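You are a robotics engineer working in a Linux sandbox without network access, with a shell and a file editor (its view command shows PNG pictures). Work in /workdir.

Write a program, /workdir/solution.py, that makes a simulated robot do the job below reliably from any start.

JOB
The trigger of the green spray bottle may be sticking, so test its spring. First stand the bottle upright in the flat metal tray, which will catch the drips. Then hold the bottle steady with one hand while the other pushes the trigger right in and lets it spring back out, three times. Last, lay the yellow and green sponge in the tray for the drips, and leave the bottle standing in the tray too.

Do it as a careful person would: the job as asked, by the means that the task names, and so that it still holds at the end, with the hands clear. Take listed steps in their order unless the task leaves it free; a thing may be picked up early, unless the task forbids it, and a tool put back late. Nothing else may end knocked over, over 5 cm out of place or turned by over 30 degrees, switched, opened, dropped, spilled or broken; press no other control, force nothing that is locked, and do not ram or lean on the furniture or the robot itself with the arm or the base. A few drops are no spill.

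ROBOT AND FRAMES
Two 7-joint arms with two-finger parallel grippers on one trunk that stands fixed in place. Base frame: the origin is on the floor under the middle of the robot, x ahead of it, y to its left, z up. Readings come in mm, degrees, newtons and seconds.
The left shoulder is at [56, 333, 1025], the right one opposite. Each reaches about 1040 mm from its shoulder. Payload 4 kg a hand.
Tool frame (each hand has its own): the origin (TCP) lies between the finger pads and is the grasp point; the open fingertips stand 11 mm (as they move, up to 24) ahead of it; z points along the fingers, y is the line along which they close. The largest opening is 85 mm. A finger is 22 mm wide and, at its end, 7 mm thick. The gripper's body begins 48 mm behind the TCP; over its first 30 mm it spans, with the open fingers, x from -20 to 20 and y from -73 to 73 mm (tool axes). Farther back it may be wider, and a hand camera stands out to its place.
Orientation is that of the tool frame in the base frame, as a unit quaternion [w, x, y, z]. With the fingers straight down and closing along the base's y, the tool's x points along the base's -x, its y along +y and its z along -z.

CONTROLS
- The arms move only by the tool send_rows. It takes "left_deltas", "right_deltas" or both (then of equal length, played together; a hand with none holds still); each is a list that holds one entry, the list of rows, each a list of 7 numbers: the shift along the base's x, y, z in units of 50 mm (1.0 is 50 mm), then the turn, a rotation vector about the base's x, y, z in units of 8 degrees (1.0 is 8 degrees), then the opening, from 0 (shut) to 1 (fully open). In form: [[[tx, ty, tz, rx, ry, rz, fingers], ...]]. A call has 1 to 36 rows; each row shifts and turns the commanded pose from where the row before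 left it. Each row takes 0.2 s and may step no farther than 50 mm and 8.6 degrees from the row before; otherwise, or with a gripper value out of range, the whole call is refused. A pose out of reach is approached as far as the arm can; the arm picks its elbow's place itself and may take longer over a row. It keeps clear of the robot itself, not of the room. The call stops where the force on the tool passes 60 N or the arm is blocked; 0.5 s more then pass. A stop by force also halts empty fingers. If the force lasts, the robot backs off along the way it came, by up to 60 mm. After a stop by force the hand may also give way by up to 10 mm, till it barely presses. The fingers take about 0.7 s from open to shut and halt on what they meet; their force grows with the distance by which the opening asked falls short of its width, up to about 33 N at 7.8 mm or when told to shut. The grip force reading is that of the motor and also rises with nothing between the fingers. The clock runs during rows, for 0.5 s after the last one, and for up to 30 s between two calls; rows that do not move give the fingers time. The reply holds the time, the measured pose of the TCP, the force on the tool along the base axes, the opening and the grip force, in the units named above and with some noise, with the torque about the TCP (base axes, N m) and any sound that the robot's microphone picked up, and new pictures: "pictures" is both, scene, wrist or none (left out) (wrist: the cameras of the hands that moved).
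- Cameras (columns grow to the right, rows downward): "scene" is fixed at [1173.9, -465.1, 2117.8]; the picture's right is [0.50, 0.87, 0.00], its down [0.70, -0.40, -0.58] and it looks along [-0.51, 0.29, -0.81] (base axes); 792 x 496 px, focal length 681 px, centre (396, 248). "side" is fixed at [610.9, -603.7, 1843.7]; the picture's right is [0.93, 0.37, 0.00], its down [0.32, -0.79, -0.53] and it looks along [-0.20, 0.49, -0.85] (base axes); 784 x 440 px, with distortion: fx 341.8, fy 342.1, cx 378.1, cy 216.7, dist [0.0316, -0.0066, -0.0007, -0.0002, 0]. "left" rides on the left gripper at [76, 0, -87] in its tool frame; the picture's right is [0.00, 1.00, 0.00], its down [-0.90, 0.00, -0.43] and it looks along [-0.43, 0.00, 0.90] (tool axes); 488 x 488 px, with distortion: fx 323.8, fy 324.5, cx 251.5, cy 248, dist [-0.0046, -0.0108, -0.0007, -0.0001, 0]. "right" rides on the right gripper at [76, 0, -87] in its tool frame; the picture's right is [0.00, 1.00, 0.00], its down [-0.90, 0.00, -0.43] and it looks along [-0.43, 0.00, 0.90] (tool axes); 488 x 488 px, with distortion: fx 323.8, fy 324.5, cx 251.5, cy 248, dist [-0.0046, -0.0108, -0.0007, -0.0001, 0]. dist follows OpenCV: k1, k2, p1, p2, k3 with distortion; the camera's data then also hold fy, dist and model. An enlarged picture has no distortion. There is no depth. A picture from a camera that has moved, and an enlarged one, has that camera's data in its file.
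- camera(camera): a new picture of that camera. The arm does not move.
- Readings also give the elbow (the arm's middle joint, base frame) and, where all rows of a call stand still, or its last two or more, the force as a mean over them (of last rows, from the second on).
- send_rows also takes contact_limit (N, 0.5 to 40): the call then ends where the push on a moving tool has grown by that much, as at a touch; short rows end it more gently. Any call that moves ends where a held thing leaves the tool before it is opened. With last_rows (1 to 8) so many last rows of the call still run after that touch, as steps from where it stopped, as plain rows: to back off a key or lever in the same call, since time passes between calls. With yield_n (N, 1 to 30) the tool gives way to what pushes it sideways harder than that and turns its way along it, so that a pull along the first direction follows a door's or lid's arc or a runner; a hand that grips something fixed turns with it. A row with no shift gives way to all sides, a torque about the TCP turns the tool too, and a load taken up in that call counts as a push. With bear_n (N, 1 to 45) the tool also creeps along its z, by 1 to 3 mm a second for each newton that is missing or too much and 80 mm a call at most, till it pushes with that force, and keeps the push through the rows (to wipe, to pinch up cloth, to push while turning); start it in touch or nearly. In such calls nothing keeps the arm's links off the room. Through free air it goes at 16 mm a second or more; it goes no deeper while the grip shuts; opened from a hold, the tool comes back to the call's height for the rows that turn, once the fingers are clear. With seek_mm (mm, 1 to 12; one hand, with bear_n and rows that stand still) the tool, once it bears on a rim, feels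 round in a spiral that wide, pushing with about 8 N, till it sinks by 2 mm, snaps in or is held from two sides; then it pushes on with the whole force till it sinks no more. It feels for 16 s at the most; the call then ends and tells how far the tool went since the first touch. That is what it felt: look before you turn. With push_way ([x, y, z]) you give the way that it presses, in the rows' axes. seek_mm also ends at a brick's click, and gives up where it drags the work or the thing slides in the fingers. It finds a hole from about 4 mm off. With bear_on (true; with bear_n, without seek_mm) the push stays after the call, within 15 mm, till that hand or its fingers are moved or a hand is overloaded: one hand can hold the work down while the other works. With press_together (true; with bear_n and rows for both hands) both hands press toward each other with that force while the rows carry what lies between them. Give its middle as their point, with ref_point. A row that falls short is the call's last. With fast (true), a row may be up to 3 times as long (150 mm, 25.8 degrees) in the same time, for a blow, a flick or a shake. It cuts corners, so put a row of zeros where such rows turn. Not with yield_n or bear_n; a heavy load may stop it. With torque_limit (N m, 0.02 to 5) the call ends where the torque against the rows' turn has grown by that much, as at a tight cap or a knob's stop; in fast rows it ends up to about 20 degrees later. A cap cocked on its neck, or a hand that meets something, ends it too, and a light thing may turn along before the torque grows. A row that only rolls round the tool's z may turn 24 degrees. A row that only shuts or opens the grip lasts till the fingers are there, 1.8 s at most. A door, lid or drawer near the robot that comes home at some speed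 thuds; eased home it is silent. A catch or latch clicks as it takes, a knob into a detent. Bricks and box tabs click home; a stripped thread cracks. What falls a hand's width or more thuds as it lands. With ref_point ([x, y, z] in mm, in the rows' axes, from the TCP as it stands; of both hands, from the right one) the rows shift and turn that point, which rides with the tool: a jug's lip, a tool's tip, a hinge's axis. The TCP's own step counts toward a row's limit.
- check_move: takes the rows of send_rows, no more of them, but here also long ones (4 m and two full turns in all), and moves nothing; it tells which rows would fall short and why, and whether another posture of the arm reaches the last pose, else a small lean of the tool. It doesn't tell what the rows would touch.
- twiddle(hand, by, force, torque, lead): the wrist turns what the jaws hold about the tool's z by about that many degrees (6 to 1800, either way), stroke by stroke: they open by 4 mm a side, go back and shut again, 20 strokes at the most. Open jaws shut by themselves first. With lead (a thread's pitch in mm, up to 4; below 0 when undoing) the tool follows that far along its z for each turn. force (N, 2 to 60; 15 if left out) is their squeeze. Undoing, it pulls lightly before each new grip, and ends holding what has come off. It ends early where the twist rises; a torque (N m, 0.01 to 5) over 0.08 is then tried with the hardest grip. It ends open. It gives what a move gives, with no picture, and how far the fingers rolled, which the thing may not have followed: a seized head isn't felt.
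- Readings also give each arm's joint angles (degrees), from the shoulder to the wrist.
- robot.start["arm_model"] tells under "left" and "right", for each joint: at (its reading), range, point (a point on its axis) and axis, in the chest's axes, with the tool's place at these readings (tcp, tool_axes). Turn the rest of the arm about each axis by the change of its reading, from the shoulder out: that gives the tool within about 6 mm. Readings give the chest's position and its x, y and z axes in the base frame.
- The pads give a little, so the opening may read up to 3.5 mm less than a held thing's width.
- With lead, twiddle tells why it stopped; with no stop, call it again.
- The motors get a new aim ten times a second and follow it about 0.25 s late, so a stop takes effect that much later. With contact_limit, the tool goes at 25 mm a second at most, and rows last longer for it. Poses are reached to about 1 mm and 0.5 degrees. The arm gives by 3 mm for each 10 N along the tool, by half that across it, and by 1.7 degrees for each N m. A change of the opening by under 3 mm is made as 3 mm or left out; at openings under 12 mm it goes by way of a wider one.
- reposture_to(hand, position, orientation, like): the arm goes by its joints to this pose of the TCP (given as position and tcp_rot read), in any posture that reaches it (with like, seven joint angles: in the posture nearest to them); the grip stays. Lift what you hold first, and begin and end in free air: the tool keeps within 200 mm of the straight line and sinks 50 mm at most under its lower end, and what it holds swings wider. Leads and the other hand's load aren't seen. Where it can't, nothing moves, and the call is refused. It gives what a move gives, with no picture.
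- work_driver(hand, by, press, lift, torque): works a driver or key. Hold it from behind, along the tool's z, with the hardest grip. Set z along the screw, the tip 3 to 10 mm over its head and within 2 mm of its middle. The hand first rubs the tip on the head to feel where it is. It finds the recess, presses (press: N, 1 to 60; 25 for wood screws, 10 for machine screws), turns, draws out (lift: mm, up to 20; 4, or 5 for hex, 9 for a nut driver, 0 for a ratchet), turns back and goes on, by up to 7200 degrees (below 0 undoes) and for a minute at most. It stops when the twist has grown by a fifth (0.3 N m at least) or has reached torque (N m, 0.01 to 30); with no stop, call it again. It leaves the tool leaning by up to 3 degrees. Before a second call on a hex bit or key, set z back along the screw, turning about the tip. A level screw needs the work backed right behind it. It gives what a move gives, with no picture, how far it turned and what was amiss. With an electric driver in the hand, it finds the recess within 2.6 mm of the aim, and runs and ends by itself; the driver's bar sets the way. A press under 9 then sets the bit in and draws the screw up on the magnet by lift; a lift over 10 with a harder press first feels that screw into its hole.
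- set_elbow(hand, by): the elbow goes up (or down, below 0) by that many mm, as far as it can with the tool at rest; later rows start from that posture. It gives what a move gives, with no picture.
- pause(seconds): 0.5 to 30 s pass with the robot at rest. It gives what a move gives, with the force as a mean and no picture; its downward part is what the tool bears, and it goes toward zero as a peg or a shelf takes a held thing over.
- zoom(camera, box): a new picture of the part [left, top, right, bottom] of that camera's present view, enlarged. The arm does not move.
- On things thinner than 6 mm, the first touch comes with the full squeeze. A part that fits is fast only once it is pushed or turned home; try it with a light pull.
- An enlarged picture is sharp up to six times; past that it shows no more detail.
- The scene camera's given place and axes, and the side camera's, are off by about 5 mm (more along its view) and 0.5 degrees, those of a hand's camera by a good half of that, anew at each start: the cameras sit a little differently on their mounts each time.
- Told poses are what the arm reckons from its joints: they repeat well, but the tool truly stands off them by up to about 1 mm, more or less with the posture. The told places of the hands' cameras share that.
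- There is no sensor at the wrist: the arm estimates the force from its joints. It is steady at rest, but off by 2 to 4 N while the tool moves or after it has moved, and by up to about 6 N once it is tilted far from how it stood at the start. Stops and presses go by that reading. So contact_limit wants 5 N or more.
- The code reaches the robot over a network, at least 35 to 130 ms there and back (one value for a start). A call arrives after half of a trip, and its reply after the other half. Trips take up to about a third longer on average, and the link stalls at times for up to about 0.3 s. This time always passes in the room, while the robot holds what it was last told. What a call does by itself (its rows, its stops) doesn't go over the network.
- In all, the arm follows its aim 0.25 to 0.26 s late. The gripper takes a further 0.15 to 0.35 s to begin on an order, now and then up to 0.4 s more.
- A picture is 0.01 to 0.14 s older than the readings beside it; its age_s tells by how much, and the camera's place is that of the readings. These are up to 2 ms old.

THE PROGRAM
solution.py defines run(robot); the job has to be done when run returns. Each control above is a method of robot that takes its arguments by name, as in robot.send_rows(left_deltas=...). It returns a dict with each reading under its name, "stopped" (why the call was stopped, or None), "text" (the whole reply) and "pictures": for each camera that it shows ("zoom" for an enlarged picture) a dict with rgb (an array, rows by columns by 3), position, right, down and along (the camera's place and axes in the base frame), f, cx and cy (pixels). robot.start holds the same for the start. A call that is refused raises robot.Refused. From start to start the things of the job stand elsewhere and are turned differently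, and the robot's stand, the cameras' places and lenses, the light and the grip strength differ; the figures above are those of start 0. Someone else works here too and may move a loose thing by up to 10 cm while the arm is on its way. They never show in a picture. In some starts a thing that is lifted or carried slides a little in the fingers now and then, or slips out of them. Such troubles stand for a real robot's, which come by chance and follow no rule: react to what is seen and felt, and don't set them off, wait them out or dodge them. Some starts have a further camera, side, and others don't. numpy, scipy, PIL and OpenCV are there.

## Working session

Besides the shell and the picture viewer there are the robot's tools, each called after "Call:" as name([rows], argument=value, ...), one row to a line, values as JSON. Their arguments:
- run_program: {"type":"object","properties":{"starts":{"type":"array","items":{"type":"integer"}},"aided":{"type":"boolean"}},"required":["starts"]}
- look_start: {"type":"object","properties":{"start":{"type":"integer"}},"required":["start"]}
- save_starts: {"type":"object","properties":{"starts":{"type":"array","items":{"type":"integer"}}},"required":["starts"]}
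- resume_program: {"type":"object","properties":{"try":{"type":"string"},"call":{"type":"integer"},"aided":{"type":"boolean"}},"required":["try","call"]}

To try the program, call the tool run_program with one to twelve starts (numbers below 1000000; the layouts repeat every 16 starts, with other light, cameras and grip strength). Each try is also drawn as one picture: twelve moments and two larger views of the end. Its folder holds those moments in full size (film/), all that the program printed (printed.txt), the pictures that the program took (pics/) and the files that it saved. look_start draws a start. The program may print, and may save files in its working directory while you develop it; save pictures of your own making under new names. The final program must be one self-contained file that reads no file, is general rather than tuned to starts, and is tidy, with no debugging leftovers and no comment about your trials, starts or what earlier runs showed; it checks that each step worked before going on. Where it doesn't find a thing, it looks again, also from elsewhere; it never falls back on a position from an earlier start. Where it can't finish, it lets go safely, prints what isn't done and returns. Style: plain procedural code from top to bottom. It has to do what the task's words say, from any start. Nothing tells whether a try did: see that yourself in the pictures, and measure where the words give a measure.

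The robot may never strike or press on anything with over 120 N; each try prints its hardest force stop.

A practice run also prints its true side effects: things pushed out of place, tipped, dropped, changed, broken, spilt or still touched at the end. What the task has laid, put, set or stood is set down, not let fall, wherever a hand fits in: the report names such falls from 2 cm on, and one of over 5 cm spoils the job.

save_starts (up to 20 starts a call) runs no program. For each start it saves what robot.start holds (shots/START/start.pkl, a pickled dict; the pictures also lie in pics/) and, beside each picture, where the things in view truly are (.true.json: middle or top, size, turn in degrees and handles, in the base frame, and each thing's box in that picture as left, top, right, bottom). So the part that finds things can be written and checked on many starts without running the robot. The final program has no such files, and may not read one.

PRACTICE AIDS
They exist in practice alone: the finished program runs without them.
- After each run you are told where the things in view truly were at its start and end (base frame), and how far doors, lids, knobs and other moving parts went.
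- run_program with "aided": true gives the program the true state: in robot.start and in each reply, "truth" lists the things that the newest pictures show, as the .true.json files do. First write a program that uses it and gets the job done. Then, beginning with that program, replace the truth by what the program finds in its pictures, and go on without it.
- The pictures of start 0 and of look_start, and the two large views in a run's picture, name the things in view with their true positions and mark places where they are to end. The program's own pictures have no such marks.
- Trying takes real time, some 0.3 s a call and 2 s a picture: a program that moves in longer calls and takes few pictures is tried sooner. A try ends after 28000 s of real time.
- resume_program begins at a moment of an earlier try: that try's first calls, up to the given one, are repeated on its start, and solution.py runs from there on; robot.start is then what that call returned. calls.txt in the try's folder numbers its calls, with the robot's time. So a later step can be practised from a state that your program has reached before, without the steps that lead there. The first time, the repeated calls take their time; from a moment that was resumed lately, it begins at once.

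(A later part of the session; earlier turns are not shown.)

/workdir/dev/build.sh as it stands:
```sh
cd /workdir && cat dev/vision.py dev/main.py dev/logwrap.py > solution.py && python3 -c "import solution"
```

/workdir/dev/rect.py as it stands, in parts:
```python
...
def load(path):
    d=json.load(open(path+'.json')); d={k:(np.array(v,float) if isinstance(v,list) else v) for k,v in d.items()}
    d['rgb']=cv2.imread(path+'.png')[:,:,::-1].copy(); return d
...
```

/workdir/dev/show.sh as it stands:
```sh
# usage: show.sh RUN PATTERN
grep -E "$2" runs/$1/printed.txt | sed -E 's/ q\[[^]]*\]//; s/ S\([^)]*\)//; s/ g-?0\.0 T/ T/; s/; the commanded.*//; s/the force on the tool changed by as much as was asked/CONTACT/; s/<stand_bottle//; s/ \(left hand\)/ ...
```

```bash
cd /workdir; cat > dev/seq.py <<'EOF'
import sys,glob,re
for d in sorted(sum((glob.glob(f'/workdir/runs/{a}_start*') for a in sys.argv[1:]),[])):
    k={'check_move':'','send_rows':'s','reposture_to':'R','camera':'C','pause':'p'}
    s=''.join(k.get(l.split()[-1],'?') for l in open(d+'/calls.txt') if l.strip())
    s=re.sub(r's{4,}',lambda m:f'[{len(m.group())}]',s)
    print(d.split('/')[-1],s)
EOF
python3 dev/seq.py 025
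python3 - <<'EOF'
from PIL import Image, ImageDraw
import glob
def sheet(run,names,out):
    ims=[Image.open(f'/workdir/runs/{run}/pics/{n}.png').convert('RGB').resize((300,300)) for n in names]
    W=Image.new('RGB',(300*5,300*((len(ims)+4)//5)))
    for i,(im,n) in enumerate(zip(ims,names)):
        ImageDraw.Draw(im).text((3,3),n,fill=(255,255,0)); W.paste(im,(300*(i%5),300*(i//5)))
    W.save(out)
sheet('025_start102',['026_right','040_right','055_right','068_right','083_right','094_right','102_right','145_right','147_right','167_right','169_right','189_right','191_right'],'/workdir/tmp/s102.png')
EOF
```

```text
025_start100 sRCRCCsCssCssCp[7]Cp[6]Cp[4]C[4]CCsCssC[22]CsC[18]CsC[18]CsC[5]RsRCCssCsC[4]CsC[4]RCCRC
025_start101 ssRCRCCsCssCssCpsssCp[6]Cp[4]C[4]CRCsCssC[21]CsC[17]CsC[17]CsC[5]RsRCCssCsC[4]CsC[4]RCCRC
025_start102 sRCRCRCsCssCssCpssp[4]CCsCssCssCpsp[4]CCsCssCssCp[6]Cp[4]C[4]CCsCssC[21]CsC[17]CsC[17]CsC[5]RsRCCssCsC[4]CsC[4]RCRCRC
025_start103 ssRCRCRCsCssCssCpp[4]CCsCssCssCp[9]Cp[6]Cp[12]C[4]CCsCssC[21]CsC[17]CsC[17]CsC[5]RsRCCssCsC[4]CsC[4]RCCRC
025_start104 sRCRCRCsCssCssCp[10]Cp[6]Cp[4]C[4]CCsCssC[23]CsC[18]CsC[19]CsC[5]RsRCCssCsC[4]CsC[4]RCCRC
025_start105 ssRCRCCsCssCssCp[6]Cp[6]Cp[4]C[4]CCsCssC[21]CsC[17]CsC[17]CsC[5]RsRCCssCsC[4]CsC[4]RCRCRC
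025_start106 ssRCRCCsCssCssCpsssCp[6]Cp[4]C[4]CCsCssC[23]CsC[19]CsC[19]CsC[5]RsRCCssCsC[4]CsC[4]RCCRC
025_start107 ssRCRCRCsCssCssCp[10]Cp[6]Cp[4]C[4]CCsCssC[20]CsC[16]CsC[16]CsC[5]RsRCCssCsC[4]CsC[4]RCCRC
025_start108 sRCRCRCsCssCssCp[4]Cp[6]Cp[4]C[4]CCsCssC[22]CsC[18]CsC[18]CsC[5]RsRCCssCsC[4]CsC[4]RCCRC
025_start109 sRCRCRCsCssCssCpp[4]CCsCssCssCp[6]Cp[6]Cp[4]C[4]CCsCssC[20]CsC[15]CsC[15]CsC[5]RsRCCssCsC[4]CsC[4]RCCRC
025_start110 ssRCRCCsCssCssCp[6]Cp[6]Cp[4]C[4]CCsCssC[19]CsC[15]CsC[15]CsC[5]RsRCCssCsC[4]CsC[4]RCCRC
025_start111 ssRCRCRCsCssCssCpsssCp[6]Cp[4]C[4]CCsCssC[24]CsC[20]CsC[19]CsC[5]RsRCCssCsC[4]CsC[4]RCRCRC
```

View /workdir/tmp/s102.png

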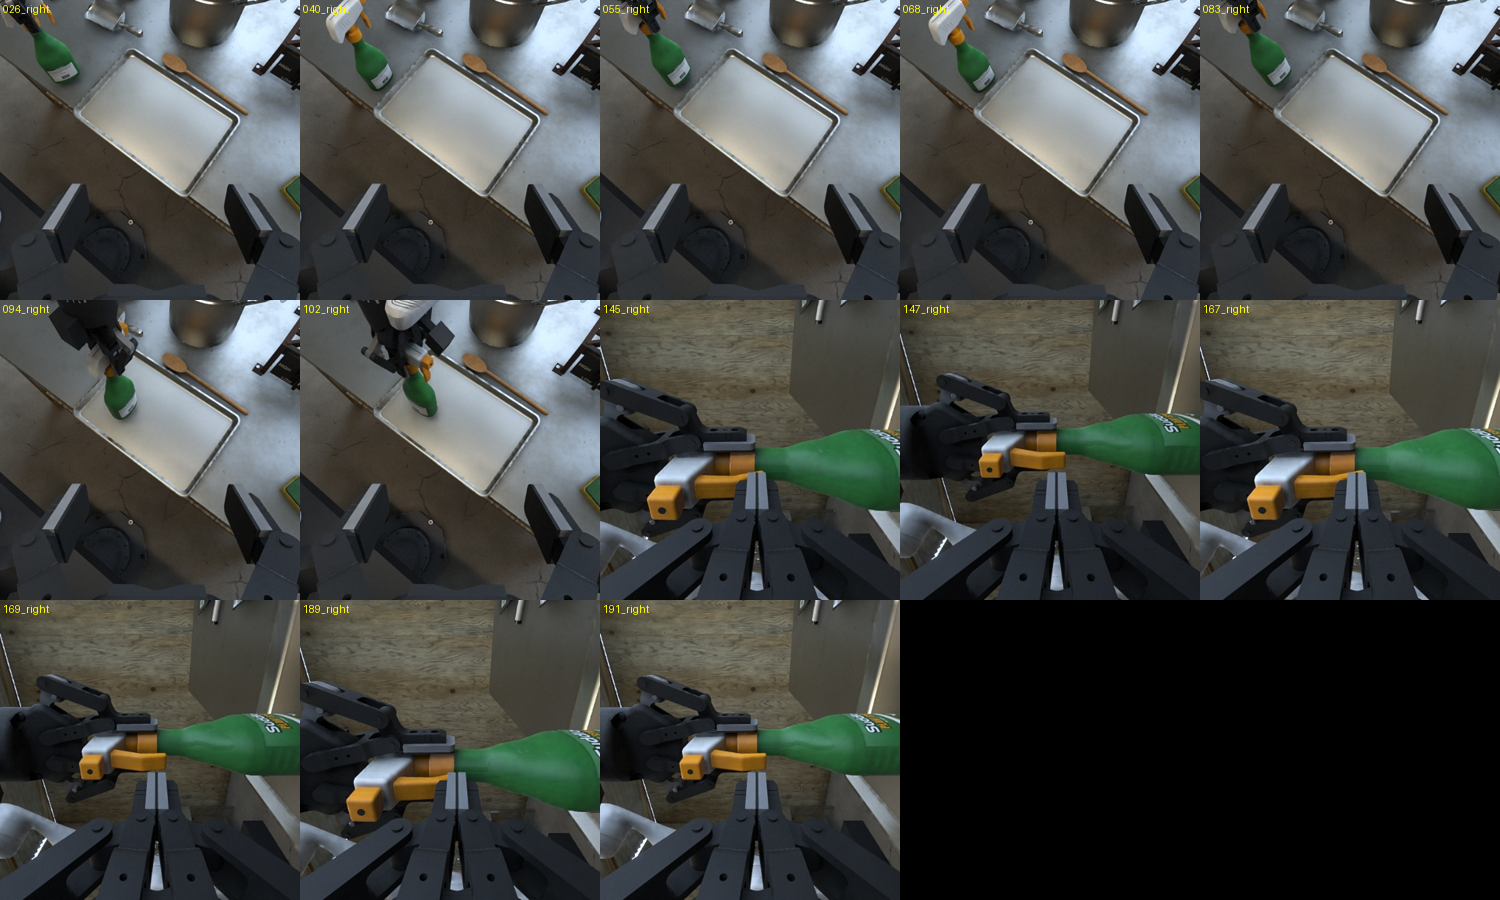

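```bash
cd /workdir; cp solution.py dev/final_A.py; md5sum solution.py; sh dev/build.sh
```

```text
2982b02a218f7986a649dbee279d38f3  solution.py
```

Call:
run_program(starts=[102,103,109], aided=true)

```text
start 102: the program ran to its end; ended at 177 s after 167 calls; force stops 0; side effects: none; picture: runs/026_start102/film.png
truly, at the start (base frame, mm): small spray bottle middle [554.0, 353.0, 972.0], turned 152.0 degrees; drying tray middle [599.0, 80.0, 869.0], turned -90.0 degrees; small spray bottle trigger middle [581.0, 339.0, 1040.0], turned to -0.0 degrees (shut 0.0, open 20.0); sponge middle [647.0, -342.0, 876.0]; wooden spoon middle [764.0, 30.0, 868.0], turned 88.0 degrees
truly, at the end (base frame, mm): small spray bottle middle [571.0, 156.0, 976.0], turned 87.0 degrees; drying tray middle [599.0, 80.0, 869.0], turned -90.0 degrees; small spray bottle trigger middle [569.0, 125.0, 1044.0], turned to -0.0 degrees (shut 0.0, open 20.0); sponge middle [562.0, 7.0, 880.0]
truly, parts that move: small spray bottle trigger turns from 0 (shut) to 20 (open) degrees: -0 at the start, -0 to 20 on the way, -0 at the end; bench burner knob turns from 0 (shut) to 160 (open) degrees: 0 at the start, 0 to 0 on the way, 0 at the end; bench burner spark button slides from 0 (shut) to 6 (open) mm: -0 at the start, -0 to -0 on the way, -0 at the end; dial turns from 0 (shut) to 355 (open) degrees: 0 at the start, 0 to 0 on the way, 0 at the end

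start 103: the program ran to its end; ended at 194 s after 182 calls; force stops 0; side effects: none; picture: runs/026_start103/film.png
truly, at the start (base frame, mm): small spray bottle middle [485.0, 518.0, 972.0], turned -83.0 degrees; drying tray middle [537.0, 30.0, 869.0], turned -90.0 degrees; small spray bottle trigger middle [481.0, 549.0, 1040.0], turned to -0.0 degrees (shut 0.0, open 20.0); sponge middle [629.0, -346.0, 876.0]; wooden spoon middle [702.0, -20.0, 868.0], turned 88.0 degrees; flour scoop middle [707.0, 320.0, 881.0], turned -86.0 degrees
truly, at the end (base frame, mm): small spray bottle middle [539.0, 111.0, 976.0], turned 96.0 degrees; drying tray middle [537.0, 30.0, 869.0], turned -90.0 degrees; small spray bottle trigger middle [543.0, 81.0, 1044.0], turned to -0.0 degrees (shut 0.0, open 20.0); sponge middle [539.0, -42.0, 880.0]
truly, parts that move: small spray bottle trigger turns from 0 (shut) to 20 (open) degrees: -0 at the start, -0 to 20 on the way, -0 at the end; kitchen scale tare button slides from 0 (shut) to 2 (open) mm: -0 at the start, -0 to -0 on the way, -0 at the end; bench burner knob turns from 0 (shut) to 160 (open) degrees: 0 at the start, 0 to 0 on the way, 0 at the end; bench burner spark button slides from 0 (shut) to 6 (open) mm: -0 at the start, -0 to -0 on the way, -0 at the end; dial turns from 0 (shut) to 355 (open) degrees: 0 at the start, 0 to 0 on the way, 0 at the end

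start 109: the program ran to its end; ended at 185 s after 164 calls; force stops 0; side effects: none; picture: runs/026_start109/film.png
truly, at the start (base frame, mm): small spray bottle middle [643.0, 424.0, 972.0], turned -170.0 degrees; drying tray middle [584.0, 56.0, 869.0], turned -88.0 degrees; small spray bottle trigger middle [674.0, 430.0, 1040.0], turned to -0.0 degrees (shut 0.0, open 20.0); sponge middle [800.0, -346.0, 876.0]
truly, at the end (base frame, mm): small spray bottle middle [549.0, 132.0, 976.0], turned 89.0 degrees; drying tray middle [584.0, 56.0, 869.0], turned -88.0 degrees; small spray bottle trigger middle [548.0, 102.0, 1044.0], turned to -0.0 degrees (shut 0.0, open 20.0); sponge middle [555.0, -15.0, 880.0]
truly, parts that move: small spray bottle trigger turns from 0 (shut) to 20 (open) degrees: -0 at the start, -0 to 20 on the way, -0 at the end; kitchen scale tare button slides from 0 (shut) to 2 (open) mm: -0 at the start, -0 to -0 on the way, -0 at the end; bench burner knob turns from 0 (shut) to 160 (open) degrees: 0 at the start, 0 to 0 on the way, 0 at the end; bench burner spark button slides from 0 (shut) to 6 (open) mm: -0 at the start, -0 to -0 on the way, -0 at the end; dial turns from 0 (shut) to 355 (open) degrees: 0 at the start, 0 to 0 on the way, 0 at the end
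```

```bash
cd /workdir; cp dev/final_A.py solution.py; python3 dev/digest.py 026 | cut -c1-220; python3 dev/seq.py 026; for s in 102 103 109; do echo == $s; sh dev/show.sh 026_start$s "set_jaws<take_head|move<stand_b|move<do_job|carry |lower " | grep -v "rest<" | head -9 | cut -c1-140; done
```

```text
026_start102 pk [20.0, 20.0, 20.0] F 20.1 ang [38, 1, 29, 1, 28, 3] grasps 2 1 #35slide24 | The job is done.
026_start103 pk [20.0, 20.0, 20.0] F 20.8 ang [26, 0, 29, 0, 25, 0] grasps 2 1 #31slide7 #44slide19 | The job is done.
026_start109 pk [20.0, 20.0, 20.0] F 22.8 ang [25, 4, 28, 2, 26, 2] grasps 2 1 #39slide18 | The job is done.
026_start102 sRCRCRCsCssCssCpssCp[6]Cp[4]C[4]CCsCssC[22]CsC[18]CsC[18]CsC[5]RsRCCssCsC[4]CsC[4]RCRCRC
026_start103 ssRCRCRCsCssCssCp[8]Cp[6]Cp[12]C[4]CCsCssC[22]CsC[17]CsC[17]CsC[5]RsRCCssCsC[4]CsC[4]RCCRC
026_start109 sRCRCRCsCssCssCp[6]Cp[6]Cp[4]C[4]CCsCssC[20]CsC[16]CsC[16]CsC[5]RsRCCssCsC[4]CsC[4]RCCRC
== 102
#21 t32.0 set_jaws<take_head l [551, 358, 1047] w33.3 g27.8 F[1.0, 0.6, 2.1] B(547,359,860 -28 t1) T(599,80 -90) 
#22 t33.4 move<do_job l [550, 358, 1067] w33.3 g27.8 F[-0.9, 2.5, -5.4] B(546,360,880 -28 t1) T(599,80 -90) 
#60 t68.3 set_jaws<take_head<test_trigger l [571, 164, 1051] w33.3 g27.5 F[0.6, 0.6, 1.1] B(571,165,864 -94 t1) T(599,80 -90) 
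== 103
#24 t32.9 set_jaws<take_head l [486, 515, 1047] w32.8 g35.6 F[0.5, 2.3, -1.6] B(486,510,860 97 t0) T(537,30 -90) 
#25 t33.9 move<do_job l [487, 514, 1067] w32.8 g34.8 F[0.2, 2.5, -8.0] B(487,510,880 97 t0) T(537,30 -90) 
#78 t90.0 set_jaws<take_head<test_trigger l [538, 118, 1051] w32.8 g34.8 F[0.7, 4.1, -1.9] B(538,119,864 -84 t0) T(537,30 -90) 
== 109
#21 t33.5 set_jaws<take_head l [634, 424, 1046] w32.8 g42.4 F[-0.8, -1.8, 0.0] B(635,425,860 10 t1) T(584,56 -88) 
#22 t34.7 move<do_job l [634, 426, 1067] w32.8 g43.1 F[-1.1, -0.8, -7.1] B(635,426,881 10 t1) T(584,56 -88) 
#64 t78.3 set_jaws<take_head<test_trigger l [548, 142, 1051] w32.8 g42.6 F[-1.6, 0.5, -0.5] B(548,140,864 -91 t1) T(584,56 -88) 
```

```bash
cd /workdir; for s in 102 103 109; do echo $s $(grep pause runs/025_start$s/calls.txt | head -5 | awk '{print $1}'); done
cat > solution.py <<'EOF'
def run(robot):
    s = robot.start
    print({k: s[k] for k in ("time", "left_position", "left_grip_width", "left_grasp_force", "left_ft_force")})
    r = robot.camera(camera="scene")
    for t in r.get("truth") or []:
        if t["name"] == "small spray bottle":
            print(t["centre"], t["foot_top_z"], t["tilt"])
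EOF
```

```text
102 25 28 51 53 76
103 28 29 54 66 76
109 25 26 50 59 68
```

Call:
resume_program(try="025_start102", call=28, aided=true)

```text
start 102: the program ran to its end; ended at 39 s after 1 calls; force stops 0; side effects: sprayer is still touched; picture: runs/027_start102/film.png
truly, at the start (base frame, mm): small spray bottle middle [554.0, 353.0, 972.0], turned 152.0 degrees; drying tray middle [599.0, 80.0, 869.0], turned -90.0 degrees; small spray bottle trigger middle [581.0, 339.0, 1040.0], turned to -0.0 degrees (shut 0.0, open 20.0); sponge middle [647.0, -342.0, 876.0]; wooden spoon middle [764.0, 30.0, 868.0], turned 88.0 degrees
truly, at the end (base frame, mm): small spray bottle middle [572.0, 325.0, 973.0], turned -179.0 degrees; drying tray middle [599.0, 80.0, 869.0], turned -90.0 degrees; small spray bottle trigger middle [602.0, 326.0, 1041.0], turned to -0.0 degrees (shut 0.0, open 20.0); sponge middle [647.0, -342.0, 876.0]; flour scoop middle [769.0, 370.0, 881.0], turned -86.0 degrees; oat tub middle [909.0, 430.0, 945.0], turned -90.0 degrees; wooden spoon middle [764.0, 30.0, 868.0], turned 88.0 degrees; small stock pot middle [949.0, 160.0, 951.0], turned -90.0 degrees
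truly, parts that move: small spray bottle trigger turns from 0 (shut) to 20 (open) degrees: -0 at the start, -0 to -0 on the way, -0 at the end
{'time': 39.0, 'left_position': [569.0, 325.0, 1068.4], 'left_grip_width': 24.0, 'left_grasp_force': 27.6, 'left_ft_force': [1.8, 1.8, 0.6]}
[572.0, 325.0, 973.0] [860.0, 1085.0] 0
```

Call:
resume_program(try="025_start102", call=53, aided=true)

```text
start 102: the program ran to its end; ended at 57 s after 1 calls; force stops 0; side effects: sprayer is still touched; picture: runs/028_start102/film.png
truly, at the start (base frame, mm): small spray bottle middle [554.0, 353.0, 972.0], turned 152.0 degrees; drying tray middle [599.0, 80.0, 869.0], turned -90.0 degrees; small spray bottle trigger middle [581.0, 339.0, 1040.0], turned to -0.0 degrees (shut 0.0, open 20.0); sponge middle [647.0, -342.0, 876.0]; wooden spoon middle [764.0, 30.0, 868.0], turned 88.0 degrees
truly, at the end (base frame, mm): small spray bottle middle [572.0, 323.0, 974.0], turned 179.0 degrees; drying tray middle [599.0, 80.0, 869.0], turned -90.0 degrees; small spray bottle trigger middle [603.0, 322.0, 1042.0], turned to -0.0 degrees (shut 0.0, open 20.0); sponge middle [647.0, -342.0, 876.0]; flour scoop middle [769.0, 370.0, 881.0], turned -86.0 degrees; oat tub middle [909.0, 430.0, 945.0], turned -90.0 degrees; wooden spoon middle [764.0, 30.0, 868.0], turned 88.0 degrees; small stock pot middle [949.0, 160.0, 951.0], turned -90.0 degrees
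truly, parts that move: small spray bottle trigger turns from 0 (shut) to 20 (open) degrees: -0 at the start, -0 to -0 on the way, -0 at the end
{'time': 56.6, 'left_position': [567.0, 322.2, 1069.3], 'left_grip_width': 24.0, 'left_grasp_force': 27.6, 'left_ft_force': [-0.5, 0.1, -0.1]}
[572.0, 323.0, 974.0] [861.0, 1086.0] 0
```

Call:
resume_program(try="025_start103", call=29, aided=true)

```text
start 103: the program ran to its end; ended at 37 s after 1 calls; force stops 0; side effects: sprayer is still touched; picture: runs/029_start103/film.png
truly, at the start (base frame, mm): small spray bottle middle [485.0, 518.0, 972.0], turned -83.0 degrees; drying tray middle [537.0, 30.0, 869.0], turned -90.0 degrees; small spray bottle trigger middle [481.0, 549.0, 1040.0], turned to -0.0 degrees (shut 0.0, open 20.0); sponge middle [629.0, -346.0, 876.0]; wooden spoon middle [702.0, -20.0, 868.0], turned 88.0 degrees; flour scoop middle [707.0, 320.0, 881.0], turned -86.0 degrees
truly, at the end (base frame, mm): small spray bottle middle [485.0, 519.0, 972.0], turned -83.0 degrees; drying tray middle [537.0, 30.0, 869.0], turned -90.0 degrees; small spray bottle trigger middle [482.0, 550.0, 1040.0], turned to -0.0 degrees (shut 0.0, open 20.0); sponge middle [629.0, -346.0, 876.0]; marker pen middle [727.0, 540.0, 869.0], turned -20.0 degrees; flour scoop middle [707.0, 320.0, 881.0], turned -86.0 degrees; kitchen scale tare button middle [744.0, 660.0, 879.0], slid to -0.0 (shut 0.0, open 2.0); oat tub middle [847.0, 380.0, 945.0], turned -90.0 degrees; kitchen scale middle [827.0, 720.0, 869.0], turned -87.0 degrees
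truly, parts that move: small spray bottle trigger turns from 0 (shut) to 20 (open) degrees: -0 at the start, -0 to -0 on the way, -0 at the end; kitchen scale tare button slides from 0 (shut) to 2 (open) mm: -0 at the start, -0 to -0 on the way, -0 at the end
{'time': 36.7, 'left_position': [486.5, 514.0, 1068.0], 'left_grip_width': 24.1, 'left_grasp_force': 34.7, 'left_ft_force': [0.1, 2.8, -3.0]}
[485.0, 519.0, 972.0] [860.0, 1085.0] 0
```

Call:
resume_program(try="025_start109", call=26, aided=true)

```text
start 109: the program ran to its end; ended at 38 s after 1 calls; force stops 0; side effects: sprayer is still touched; picture: runs/030_start109/film.png
truly, at the start (base frame, mm): small spray bottle middle [643.0, 424.0, 972.0], turned -170.0 degrees; drying tray middle [584.0, 56.0, 869.0], turned -88.0 degrees; small spray bottle trigger middle [674.0, 430.0, 1040.0], turned to -0.0 degrees (shut 0.0, open 20.0); sponge middle [800.0, -346.0, 876.0]
truly, at the end (base frame, mm): small spray bottle middle [643.0, 427.0, 973.0], turned -170.0 degrees; drying tray middle [584.0, 56.0, 869.0], turned -88.0 degrees; small spray bottle trigger middle [673.0, 433.0, 1040.0], turned to -0.0 degrees (shut 0.0, open 20.0); sponge middle [800.0, -346.0, 876.0]; flour scoop middle [800.0, 390.0, 881.0], turned -86.0 degrees; marker pen middle [820.0, 610.0, 869.0], turned -20.0 degrees; oat tub middle [940.0, 450.0, 945.0], turned -90.0 degrees; wooden spoon middle [795.0, 50.0, 868.0], turned 88.0 degrees; small stock pot middle [980.0, 180.0, 951.0], turned -90.0 degrees
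truly, parts that move: small spray bottle trigger turns from 0 (shut) to 20 (open) degrees: -0 at the start, -0 to -0 on the way, -0 at the end
{'time': 37.7, 'left_position': [633.6, 426.3, 1068.1], 'left_grip_width': 23.9, 'left_grasp_force': 42.6, 'left_ft_force': [-0.8, -0.9, -2.0]}
[643.0, 427.0, 973.0] [860.0, 1085.0] 1
```

```bash
cd /workdir; cp dev/final_A.py solution.py; md5sum solution.py
```

```text
2982b02a218f7986a649dbee279d38f3  solution.py
```

Call:
run_program(starts=[112,113,114,115,2004,3013,4022,5031,6040,7049,8058,9067])

```text
start 112: the program ran to its end; ended at 191 s after 167 calls; force stops 0; side effects: none; picture: runs/031_start112/film.png
truly, at the start (base frame, mm): small spray bottle middle [579.0, 465.0, 972.0], turned -4.0 degrees; drying tray middle [544.0, 80.0, 869.0], turned -90.0 degrees; small spray bottle trigger middle [548.0, 467.0, 1040.0], turned to -0.0 degrees (shut 0.0, open 20.0); sponge middle [556.0, -467.0, 876.0]; wooden spoon middle [709.0, 30.0, 868.0], turned 88.0 degrees; bench burner knob middle [832.0, -172.0, 923.0], turned to 0.0 degrees (shut 0.0, open 160.0)
truly, at the end (base frame, mm): small spray bottle middle [541.0, 155.0, 976.0], turned 89.0 degrees; drying tray middle [544.0, 80.0, 869.0], turned -90.0 degrees; small spray bottle trigger middle [541.0, 124.0, 1044.0], turned to -0.0 degrees (shut 0.0, open 20.0); sponge middle [538.0, 2.0, 880.0]
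truly, parts that move: small spray bottle trigger turns from 0 (shut) to 20 (open) degrees: -0 at the start, -0 to 20 on the way, -0 at the end; bench burner knob turns from 0 (shut) to 160 (open) degrees: 0 at the start, 0 to 0 on the way, 0 at the end; kitchen scale tare button slides from 0 (shut) to 2 (open) mm: -0 at the start, -0 to -0 on the way, -0 at the end; bench burner spark button slides from 0 (shut) to 6 (open) mm: -0 at the start, -0 to -0 on the way, -0 at the end; dial turns from 0 (shut) to 355 (open) degrees: 0 at the start, 0 to 0 on the way, 0 at the end
Trigger pushed right in: it sprang back.
Trigger pushed right in: it sprang back.
Trigger pushed right in: it sprang back.
The job is done.

start 113: the program ran to its end; ended at 180 s after 160 calls; force stops 0; side effects: none; picture: runs/031_start113/film.png
truly, at the start (base frame, mm): small spray bottle middle [499.0, 332.0, 972.0], turned 167.0 degrees; drying tray middle [542.0, -20.0, 869.0], turned -90.0 degrees; small spray bottle trigger middle [529.0, 325.0, 1040.0], turned to -0.0 degrees (shut 0.0, open 20.0); sponge middle [487.0, -399.0, 876.0]; wooden spoon middle [707.0, -70.0, 868.0], turned 88.0 degrees; flour scoop middle [712.0, 270.0, 881.0], turned -86.0 degrees
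truly, at the end (base frame, mm): small spray bottle middle [541.0, 55.0, 976.0], turned 90.0 degrees; drying tray middle [542.0, -20.0, 869.0], turned -90.0 degrees; small spray bottle trigger middle [541.0, 25.0, 1044.0], turned to -0.0 degrees (shut 0.0, open 20.0); sponge middle [538.0, -94.0, 880.0]
truly, parts that move: small spray bottle trigger turns from 0 (shut) to 20 (open) degrees: -0 at the start, -0 to 20 on the way, -0 at the end; kitchen scale tare button slides from 0 (shut) to 2 (open) mm: -0 at the start, -0 to -0 on the way, -0 at the end; bench burner knob turns from 0 (shut) to 160 (open) degrees: 0 at the start, 0 to 0 on the way, 0 at the end; dial turns from 0 (shut) to 355 (open) degrees: 0 at the start, 0 to 0 on the way, 0 at the end
Trigger pushed right in: it sprang back.
Trigger pushed right in: it sprang back.
Trigger pushed right in: it sprang back.
The job is done.

start 114: the program ran to its end; ended at 193 s after 166 calls; force stops 0; side effects: none; picture: runs/031_start114/film.png
truly, at the start (base frame, mm): small spray bottle middle [670.0, 283.0, 972.0], turned -139.0 degrees; drying tray middle [630.0, -7.0, 869.0], turned -90.0 degrees; small spray bottle trigger middle [694.0, 303.0, 1040.0], turned to -0.0 degrees (shut 0.0, open 20.0); sponge middle [707.0, -583.0, 876.0]
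truly, at the end (base frame, mm): small spray bottle middle [600.0, 70.0, 976.0], turned 90.0 degrees; drying tray middle [630.0, -7.0, 869.0], turned -90.0 degrees; small spray bottle trigger middle [600.0, 40.0, 1044.0], turned to -0.0 degrees (shut 0.0, open 20.0); sponge middle [599.0, -80.0, 880.0]
truly, parts that move: small spray bottle trigger turns from 0 (shut) to 20 (open) degrees: -0 at the start, -0 to 20 on the way, -0 at the end; kitchen scale tare button slides from 0 (shut) to 2 (open) mm: -0 at the start, -0 to -0 on the way, -0 at the end; bench burner knob turns from 0 (shut) to 160 (open) degrees: 0 at the start, 0 to 0 on the way, 0 at the end; bench burner spark button slides from 0 (shut) to 6 (open) mm: -0 at the start, -0 to -0 on the way, -0 at the end; dial turns from 0 (shut) to 355 (open) degrees: 0 at the start, 0 to 0 on the way, 0 at the end
Trigger pushed right in: it sprang back.
Trigger pushed right in: it sprang back.
Trigger pushed right in: it sprang back.
The job is done.

start 115: the program ran to its end; ended at 189 s after 171 calls; force stops 0; side effects: none; picture: runs/031_start115/film.png
truly, at the start (base frame, mm): small spray bottle middle [531.0, 462.0, 972.0], turned 144.0 degrees; drying tray middle [548.0, -20.0, 869.0], turned -90.0 degrees; small spray bottle trigger middle [556.0, 444.0, 1040.0], turned to -0.0 degrees (shut 0.0, open 20.0); sponge middle [548.0, -443.0, 876.0]; flour scoop middle [718.0, 270.0, 881.0], turned -86.0 degrees; wooden spoon middle [713.0, -70.0, 868.0], turned 88.0 degrees
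truly, at the end (base frame, mm): small spray bottle middle [541.0, 54.0, 976.0], turned 91.0 degrees; drying tray middle [548.0, -20.0, 869.0], turned -90.0 degrees; small spray bottle trigger middle [542.0, 23.0, 1044.0], turned to -0.0 degrees (shut 0.0, open 20.0); sponge middle [541.0, -99.0, 880.0]
truly, parts that move: small spray bottle trigger turns from 0 (shut) to 20 (open) degrees: -0 at the start, -0 to 20 on the way, -0 at the end; kitchen scale tare button slides from 0 (shut) to 2 (open) mm: -0 at the start, -0 to -0 on the way, -0 at the end; bench burner knob turns from 0 (shut) to 160 (open) degrees: 0 at the start, 0 to 0 on the way, 0 at the end; dial turns from 0 (shut) to 355 (open) degrees: 0 at the start, 0 to 0 on the way, 0 at the end; bench burner spark button slides from 0 (shut) to 6 (open) mm: -0 at the start, -0 to -0 on the way, -0 at the end
Trigger pushed right in: it sprang back.
Trigger pushed right in: it sprang back.
Trigger pushed right in: it sprang back.
The job is done.

start 2004: the program ran to its end; ended at 184 s after 169 calls; force stops 0; side effects: none; picture: runs/031_start2004/film.png
truly, at the start (base frame, mm): small spray bottle middle [567.0, 505.0, 972.0], turned 173.0 degrees; drying tray middle [532.0, 80.0, 869.0], turned -90.0 degrees; small spray bottle trigger middle [597.0, 501.0, 1040.0], turned to -0.0 degrees (shut 0.0, open 20.0); sponge middle [612.0, -269.0, 876.0]; wooden spoon middle [697.0, 30.0, 868.0], turned 88.0 degrees
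truly, at the end (base frame, mm): small spray bottle middle [539.0, 155.0, 976.0], turned 90.0 degrees; drying tray middle [532.0, 80.0, 869.0], turned -90.0 degrees; small spray bottle trigger middle [540.0, 124.0, 1044.0], turned to -0.0 degrees (shut 0.0, open 20.0); sponge middle [537.0, 7.0, 880.0]
truly, parts that move: small spray bottle trigger turns from 0 (shut) to 20 (open) degrees: -0 at the start, -0 to 20 on the way, -0 at the end; kitchen scale tare button slides from 0 (shut) to 2 (open) mm: -0 at the start, -0 to -0 on the way, -0 at the end; bench burner knob turns from 0 (shut) to 160 (open) degrees: 0 at the start, 0 to 0 on the way, 0 at the end; bench burner spark button slides from 0 (shut) to 6 (open) mm: -0 at the start, -0 to -0 on the way, -0 at the end; dial turns from 0 (shut) to 355 (open) degrees: 0 at the start, 0 to 0 on the way, 0 at the end
Trigger pushed right in: it sprang back.
Trigger pushed right in: it sprang back.
Trigger pushed right in: it sprang back.
The job is done.

start 3013: the program ran to its end; ended at 188 s after 169 calls; force stops 0; side effects: none; picture: runs/031_start3013/film.png
truly, at the start (base frame, mm): small spray bottle middle [553.0, 291.0, 972.0], turned 166.0 degrees; drying tray middle [591.0, -20.0, 869.0], turned -90.0 degrees; small spray bottle trigger middle [583.0, 283.0, 1040.0], turned to -0.0 degrees (shut 0.0, open 20.0); sponge middle [597.0, -439.0, 876.0]
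truly, at the end (base frame, mm): small spray bottle middle [561.0, 53.0, 976.0], turned 92.0 degrees; drying tray middle [591.0, -20.0, 869.0], turned -90.0 degrees; small spray bottle trigger middle [562.0, 23.0, 1044.0], turned to -0.0 degrees (shut 0.0, open 20.0); sponge middle [562.0, -99.0, 880.0]
truly, parts that move: small spray bottle trigger turns from 0 (shut) to 20 (open) degrees: -0 at the start, -0 to 20 on the way, -0 at the end; bench burner knob turns from 0 (shut) to 160 (open) degrees: 0 at the start, 0 to 0 on the way, 0 at the end; bench burner spark button slides from 0 (shut) to 6 (open) mm: -0 at the start, -0 to -0 on the way, -0 at the end; dial turns from 0 (shut) to 355 (open) degrees: 0 at the start, 0 to 0 on the way, 0 at the end
Trigger pushed right in: it sprang back.
Trigger pushed right in: it sprang back.
Trigger pushed right in: it sprang back.
The job is done.

start 4022: the program ran to its end; ended at 179 s after 166 calls; force stops 0; side effects: none; picture: runs/031_start4022/film.png
truly, at the start (base frame, mm): small spray bottle middle [554.0, 353.0, 972.0], turned 152.0 degrees; drying tray middle [599.0, 80.0, 869.0], turned -90.0 degrees; small spray bottle trigger middle [581.0, 339.0, 1040.0], turned to -0.0 degrees (shut 0.0, open 20.0); sponge middle [647.0, -342.0, 876.0]; wooden spoon middle [764.0, 30.0, 868.0], turned 88.0 degrees
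truly, at the end (base frame, mm): small spray bottle middle [568.0, 160.0, 976.0], turned 91.0 degrees; drying tray middle [599.0, 80.0, 869.0], turned -90.0 degrees; small spray bottle trigger middle [568.0, 129.0, 1044.0], turned to -0.0 degrees (shut 0.0, open 20.0); sponge middle [570.0, 11.0, 880.0]
truly, parts that move: small spray bottle trigger turns from 0 (shut) to 20 (open) degrees: -0 at the start, -0 to 20 on the way, -0 at the end; bench burner knob turns from 0 (shut) to 160 (open) degrees: 0 at the start, 0 to 0 on the way, 0 at the end; bench burner spark button slides from 0 (shut) to 6 (open) mm: -0 at the start, -0 to -0 on the way, -0 at the end; dial turns from 0 (shut) to 355 (open) degrees: 0 at the start, 0 to 0 on the way, 0 at the end
Trigger pushed right in: it sprang back.
Trigger pushed right in: it sprang back.
Trigger pushed right in: it sprang back.
The job is done.

start 5031: the program ran to its end; ended at 208 s after 173 calls; force stops 0; side effects: none; picture: runs/031_start5031/film.png
truly, at the start (base frame, mm): small spray bottle middle [485.0, 518.0, 972.0], turned -83.0 degrees; drying tray middle [537.0, 30.0, 869.0], turned -90.0 degrees; small spray bottle trigger middle [481.0, 549.0, 1040.0], turned to -0.0 degrees (shut 0.0, open 20.0); sponge middle [629.0, -346.0, 876.0]; wooden spoon middle [702.0, -20.0, 868.0], turned 88.0 degrees
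truly, at the end (base frame, mm): small spray bottle middle [539.0, 101.0, 976.0], turned 90.0 degrees; drying tray middle [537.0, 30.0, 869.0], turned -90.0 degrees; small spray bottle trigger middle [540.0, 70.0, 1044.0], turned to -0.0 degrees (shut 0.0, open 20.0); sponge middle [540.0, -51.0, 880.0]
truly, parts that move: small spray bottle trigger turns from 0 (shut) to 20 (open) degrees: -0 at the start, -0 to 20 on the way, -0 at the end; kitchen scale tare button slides from 0 (shut) to 2 (open) mm: -0 at the start, -0 to -0 on the way, -0 at the end; bench burner knob turns from 0 (shut) to 160 (open) degrees: 0 at the start, 0 to 0 on the way, 0 at the end; bench burner spark button slides from 0 (shut) to 6 (open) mm: -0 at the start, -0 to -0 on the way, -0 at the end; dial turns from 0 (shut) to 355 (open) degrees: 0 at the start, 0 to 0 on the way, 0 at the end
Trigger pushed right in: it sprang back.
Trigger pushed right in: it sprang back.
Trigger pushed right in: it sprang back.
The job is done.

start 6040: the program ran to its end; ended at 224 s after 223 calls; force stops 0; side effects: none; picture: runs/031_start6040/film.png
truly, at the start (base frame, mm): small spray bottle middle [573.0, 605.0, 972.0], turned -179.0 degrees; drying tray middle [544.0, 80.0, 869.0], turned -90.0 degrees; small spray bottle trigger middle [603.0, 605.0, 1040.0], turned to -0.0 degrees (shut 0.0, open 20.0); sponge middle [600.0, -317.0, 876.0]; wooden spoon middle [709.0, 30.0, 868.0], turned 88.0 degrees
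truly, at the end (base frame, mm): small spray bottle middle [538.0, 158.0, 976.0], turned 87.0 degrees; drying tray middle [544.0, 80.0, 869.0], turned -90.0 degrees; small spray bottle trigger middle [537.0, 127.0, 1044.0], turned to -0.0 degrees (shut 0.0, open 20.0); sponge middle [540.0, 2.0, 880.0]
truly, parts that move: small spray bottle trigger turns from 0 (shut) to 20 (open) degrees: -0 at the start, -0 to 20 on the way, -0 at the end; kitchen scale tare button slides from 0 (shut) to 2 (open) mm: -0 at the start, -0 to -0 on the way, -0 at the end; bench burner knob turns from 0 (shut) to 160 (open) degrees: 0 at the start, 0 to 0 on the way, 0 at the end; bench burner spark button slides from 0 (shut) to 6 (open) mm: -0 at the start, -0 to -0 on the way, -0 at the end; dial turns from 0 (shut) to 355 (open) degrees: 0 at the start, 0 to 0 on the way, 0 at the end
Trigger pushed right in: it sprang back.
Trigger pushed right in: it sprang back.
Trigger pushed right in: it sprang back.
The job is done.

start 7049: the program ran to its end; ended at 185 s after 168 calls; force stops 0; side effects: none; picture: runs/031_start7049/film.png
truly, at the start (base frame, mm): small spray bottle middle [558.0, 391.0, 972.0], turned 172.0 degrees; drying tray middle [595.0, -14.0, 869.0], turned -94.0 degrees; small spray bottle trigger middle [588.0, 387.0, 1040.0], turned to -0.0 degrees (shut 0.0, open 20.0); sponge middle [714.0, -443.0, 876.0]
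truly, at the end (base frame, mm): small spray bottle middle [562.0, 65.0, 976.0], turned 90.0 degrees; drying tray middle [595.0, -14.0, 869.0], turned -94.0 degrees; small spray bottle trigger middle [561.0, 35.0, 1044.0], turned to -0.0 degrees (shut 0.0, open 20.0); sponge middle [565.0, -87.0, 880.0]
truly, parts that move: small spray bottle trigger turns from 0 (shut) to 20 (open) degrees: -0 at the start, -0 to 20 on the way, -0 at the end; bench burner knob turns from 0 (shut) to 160 (open) degrees: 0 at the start, 0 to 0 on the way, 0 at the end; bench burner spark button slides from 0 (shut) to 6 (open) mm: -0 at the start, -0 to -0 on the way, -0 at the end; dial turns from 0 (shut) to 355 (open) degrees: 0 at the start, 0 to 0 on the way, 0 at the end
Trigger pushed right in: it sprang back.
Trigger pushed right in: it sprang back.
Trigger pushed right in: it sprang back.
The job is done.

start 8058: the program ran to its end; ended at 181 s after 165 calls; force stops 0; side effects: none; picture: runs/031_start8058/film.png
truly, at the start (base frame, mm): small spray bottle middle [514.0, 314.0, 972.0], turned 169.0 degrees; drying tray middle [530.0, -5.0, 869.0], turned -90.0 degrees; small spray bottle trigger middle [544.0, 309.0, 1040.0], turned to -0.0 degrees (shut 0.0, open 20.0); sponge middle [574.0, -502.0, 876.0]; wooden spoon middle [695.0, -56.0, 868.0], turned 88.0 degrees; bench burner knob middle [782.0, -222.0, 923.0], turned to 0.0 degrees (shut 0.0, open 160.0); bench burner spark button middle [784.0, -330.0, 923.0], slid to -0.0 (shut 0.0, open 6.0)
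truly, at the end (base frame, mm): small spray bottle middle [541.0, 67.0, 976.0], turned 90.0 degrees; drying tray middle [530.0, -5.0, 869.0], turned -90.0 degrees; small spray bottle trigger middle [541.0, 37.0, 1044.0], turned to -0.0 degrees (shut 0.0, open 20.0); sponge middle [539.0, -86.0, 880.0]
truly, parts that move: small spray bottle trigger turns from 0 (shut) to 20 (open) degrees: -0 at the start, -0 to 20 on the way, -0 at the end; bench burner knob turns from 0 (shut) to 160 (open) degrees: 0 at the start, 0 to 0 on the way, 0 at the end; bench burner spark button slides from 0 (shut) to 6 (open) mm: -0 at the start, -0 to -0 on the way, -0 at the end; dial turns from 0 (shut) to 355 (open) degrees: 0 at the start, 0 to 0 on the way, 0 at the end
Trigger pushed right in: it sprang back.
Trigger pushed right in: it sprang back.
Trigger pushed right in: it sprang back.
The job is done.

start 9067: the program ran to its end; ended at 191 s after 171 calls; force stops 0; side effects: none; picture: runs/031_start9067/film.png
truly, at the start (base frame, mm): small spray bottle middle [557.0, 458.0, 972.0], turned 156.0 degrees; drying tray middle [530.0, -61.0, 869.0], turned -90.0 degrees; small spray bottle trigger middle [585.0, 445.0, 1040.0], turned to -0.0 degrees (shut 0.0, open 20.0); sponge middle [495.0, -555.0, 876.0]; wooden spoon middle [695.0, -111.0, 868.0], turned 88.0 degrees; bench burner knob middle [782.0, -272.0, 923.0], turned to 0.0 degrees (shut 0.0, open 160.0); flour scoop middle [700.0, 229.0, 881.0], turned -86.0 degrees
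truly, at the end (base frame, mm): small spray bottle middle [541.0, 13.0, 976.0], turned 91.0 degrees; drying tray middle [530.0, -61.0, 869.0], turned -90.0 degrees; small spray bottle trigger middle [541.0, -17.0, 1044.0], turned to -0.0 degrees (shut 0.0, open 20.0); sponge middle [539.0, -135.0, 880.0]
truly, parts that move: small spray bottle trigger turns from 0 (shut) to 20 (open) degrees: -0 at the start, -0 to 20 on the way, -0 at the end; bench burner knob turns from 0 (shut) to 160 (open) degrees: 0 at the start, 0 to 0 on the way, 0 at the end; kitchen scale tare button slides from 0 (shut) to 2 (open) mm: -0 at the start, -0 to -0 on the way, -0 at the end; bench burner spark button slides from 0 (shut) to 6 (open) mm: -0 at the start, -0 to -0 on the way, -0 at the end; dial turns from 0 (shut) to 355 (open) degrees: 0 at the start, 0 to 0 on the way, 0 at the end
Trigger pushed right in: it sprang back.
Trigger pushed right in: it sprang back.
Trigger pushed right in: it sprang back.
The job is done.
```

```bash
cd /workdir; python3 dev/seq.py 031 | cut -c1-150
```

```text
031_start112 ssRCRCRCsCssCssCp[5]Cp[6]Cp[4]C[4]CCsCssC[21]CsC[17]CsC[16]CsC[5]RsRCCssCsC[4]CsC[4]RCCRC
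031_start113 ssRCRCRCsCssCssCp[4]Cp[6]Cp[4]C[4]CCsCssC[19]CsC[14]CsC[15]CsC[5]RsRCCssCsC[4]CsC[4]RCCRC
031_start114 sRCRCCsCssCssCpsssCp[6]Cp[4]C[4]CCsCssC[22]CsC[18]CsC[17]CsC[5]RsRCCssCsC[4]CsC[4]RCCRC
031_start115 ssRCRCRCsCssCssCp[8]Cp[6]Cp[4]C[4]CCsCssC[21]CsC[17]CsC[17]CsC[5]RsRCCssCsC[4]CsC[4]RCCRC
031_start2004 ssRCRCRCsCssCssCp[6]Cp[6]Cp[4]C[4]CCsCssC[21]CsC[17]CsC[17]CsC[5]RsRCCssCsC[4]CsC[4]RCCRC
031_start3013 sRCRCRCsCssCssCpsssCp[6]Cp[4]C[4]CCsCssC[22]CsC[18]CsC[19]CsC[5]RsRCCssCsC[4]CsC[4]RCCRC
031_start4022 sRCRCRCsCssCssCpssCp[6]Cp[4]C[4]CCsCssC[22]CsC[18]CsC[18]CsC[5]RsRCCssCsC[4]CsC[4]RCCRC
031_start5031 sRCRCRCsCssCssCp[8]Cp[6]Cp[12]C[4]CCsCssC[18]CsC[15]CsC[15]CsC[5]RsRCCssCsC[4]CsC[4]RCRCRC
031_start6040 ssRCRCRCsCssCssCpssp[4]CCsCssCssCp[4]p[4]CCsCssCssCp[4]Cp[6]Cp[4]C[4]CCsCssC[21]CsC[17]CsC[17]CsC[5]RsRCCssCsC[4]CsC[4]RCCRC
031_start7049 ssRCRCRCsCssCssCp[6]Cp[6]Cp[4]C[4]CCsCssC[20]CsC[16]CsC[16]CsC[5]RsRCCssCsC[4]CsC[4]RCRCRC
031_start8058 sRCRCRCsCssCssCpsssCp[6]Cp[4]C[4]CCsCssC[21]CsC[17]CsC[17]CsC[5]RsRCCssCsC[4]CsC[4]RCRCRC
031_start9067 ssRCRCRCsCssCssCp[10]Cp[6]Cp[4]C[4]CCsCssC[20]CsC[16]CsC[16]CsC[5]RsRCCssCsC[4]CsC[4]RCCRC
```

```bash
cd /workdir; python3 - <<'EOF'
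from PIL import Image, ImageDraw
import glob, json
runs=sorted(glob.glob('runs/031_start*'),key=lambda d:int(d.split('start')[-1]))
W=Image.new('RGB',(130*12,130*6))
for k,d in enumerate(runs):
    fs=[f for f in sorted(glob.glob(d+'/pics/*_right.png')) if abs(json.load(open(f[:-3]+'json'))['along'][2])<0.3 and '000_' not in f]
    print(d.split('start')[-1],len(fs),end='; ')
    for i,f in enumerate(fs[:6]):
        im=Image.open(f).convert('RGB').crop((70,150,330,410)).resize((130,130))
        ImageDraw.Draw(im).text((2,2),d.split('start')[-1]+(' in' if i%2==0 else ' out'),fill=(255,255,0))
        W.paste(im,(130*(i+6*(k%2)),130*(k//2)))
W.save('tmp/strokes.png')
EOF
echo; grep pause runs/031_start6040/calls.txt | head -4 | awk '{print $1}' | tr '\n' ' '
cat > solution.py <<'EOF'
def run(robot):
    s = robot.start
    print({k: s[k] for k in ("time", "left_position", "left_grip_width", "left_grasp_force")})
    r = robot.camera(camera="scene")
    for t in r.get("truth") or []:
        if t["name"] == "small spray bottle":
            print(t["centre"], t["foot_top_z"], t["tilt"])
EOF
```

```text
112 6; 113 6; 114 6; 115 6; 2004 6; 3013 6; 4022 6; 5031 6; 6040 6; 7049 6; 8058 6; 9067 6; 
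27 30 54 59 
```

View /workdir/tmp/strokes.png

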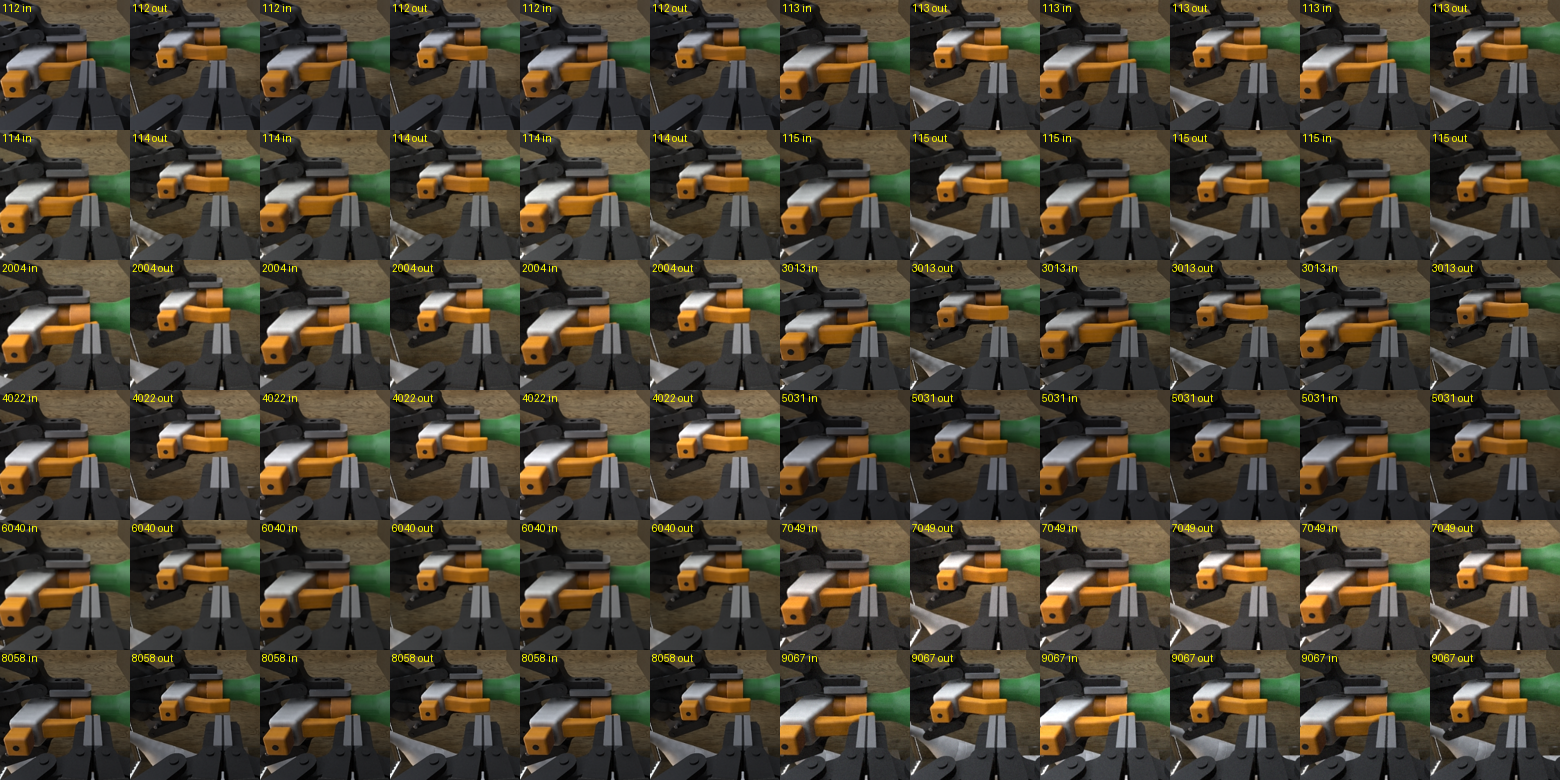

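Call:
resume_program(try="031_start6040", call=30, aided=true)

```text
start 6040: the program ran to its end; ended at 38 s after 1 calls; force stops 0; side effects: sprayer is still touched; picture: runs/032_start6040/film.png
truly, at the start (base frame, mm): small spray bottle middle [573.0, 605.0, 972.0], turned -179.0 degrees; drying tray middle [544.0, 80.0, 869.0], turned -90.0 degrees; small spray bottle trigger middle [603.0, 605.0, 1040.0], turned to -0.0 degrees (shut 0.0, open 20.0); sponge middle [600.0, -317.0, 876.0]; wooden spoon middle [709.0, 30.0, 868.0], turned 88.0 degrees
truly, at the end (base frame, mm): small spray bottle middle [569.0, 555.0, 972.0], turned -180.0 degrees; drying tray middle [544.0, 80.0, 869.0], turned -90.0 degrees; small spray bottle trigger middle [599.0, 556.0, 1040.0], turned to -0.0 degrees (shut 0.0, open 20.0); sponge middle [600.0, -317.0, 876.0]; marker pen middle [734.0, 590.0, 869.0], turned -20.0 degrees; flour scoop middle [714.0, 370.0, 881.0], turned -86.0 degrees; kitchen scale tare button middle [751.0, 710.0, 879.0], slid to -0.0 (shut 0.0, open 2.0); oat tub middle [854.0, 430.0, 945.0], turned -90.0 degrees; kitchen scale middle [834.0, 770.0, 869.0], turned -87.0 degrees; rye tub middle [954.0, 580.0, 920.0], turned -80.0 degrees
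truly, parts that move: small spray bottle trigger turns from 0 (shut) to 20 (open) degrees: -0 at the start, -0 to -0 on the way, -0 at the end; kitchen scale tare button slides from 0 (shut) to 2 (open) mm: -0 at the start, -0 to -0 on the way, -0 at the end
{'time': 37.8, 'left_position': [562.1, 555.3, 1066.5], 'left_grip_width': 23.9, 'left_grasp_force': 39.6}
[569.0, 555.0, 972.0] [860.0, 1085.0] 0
```

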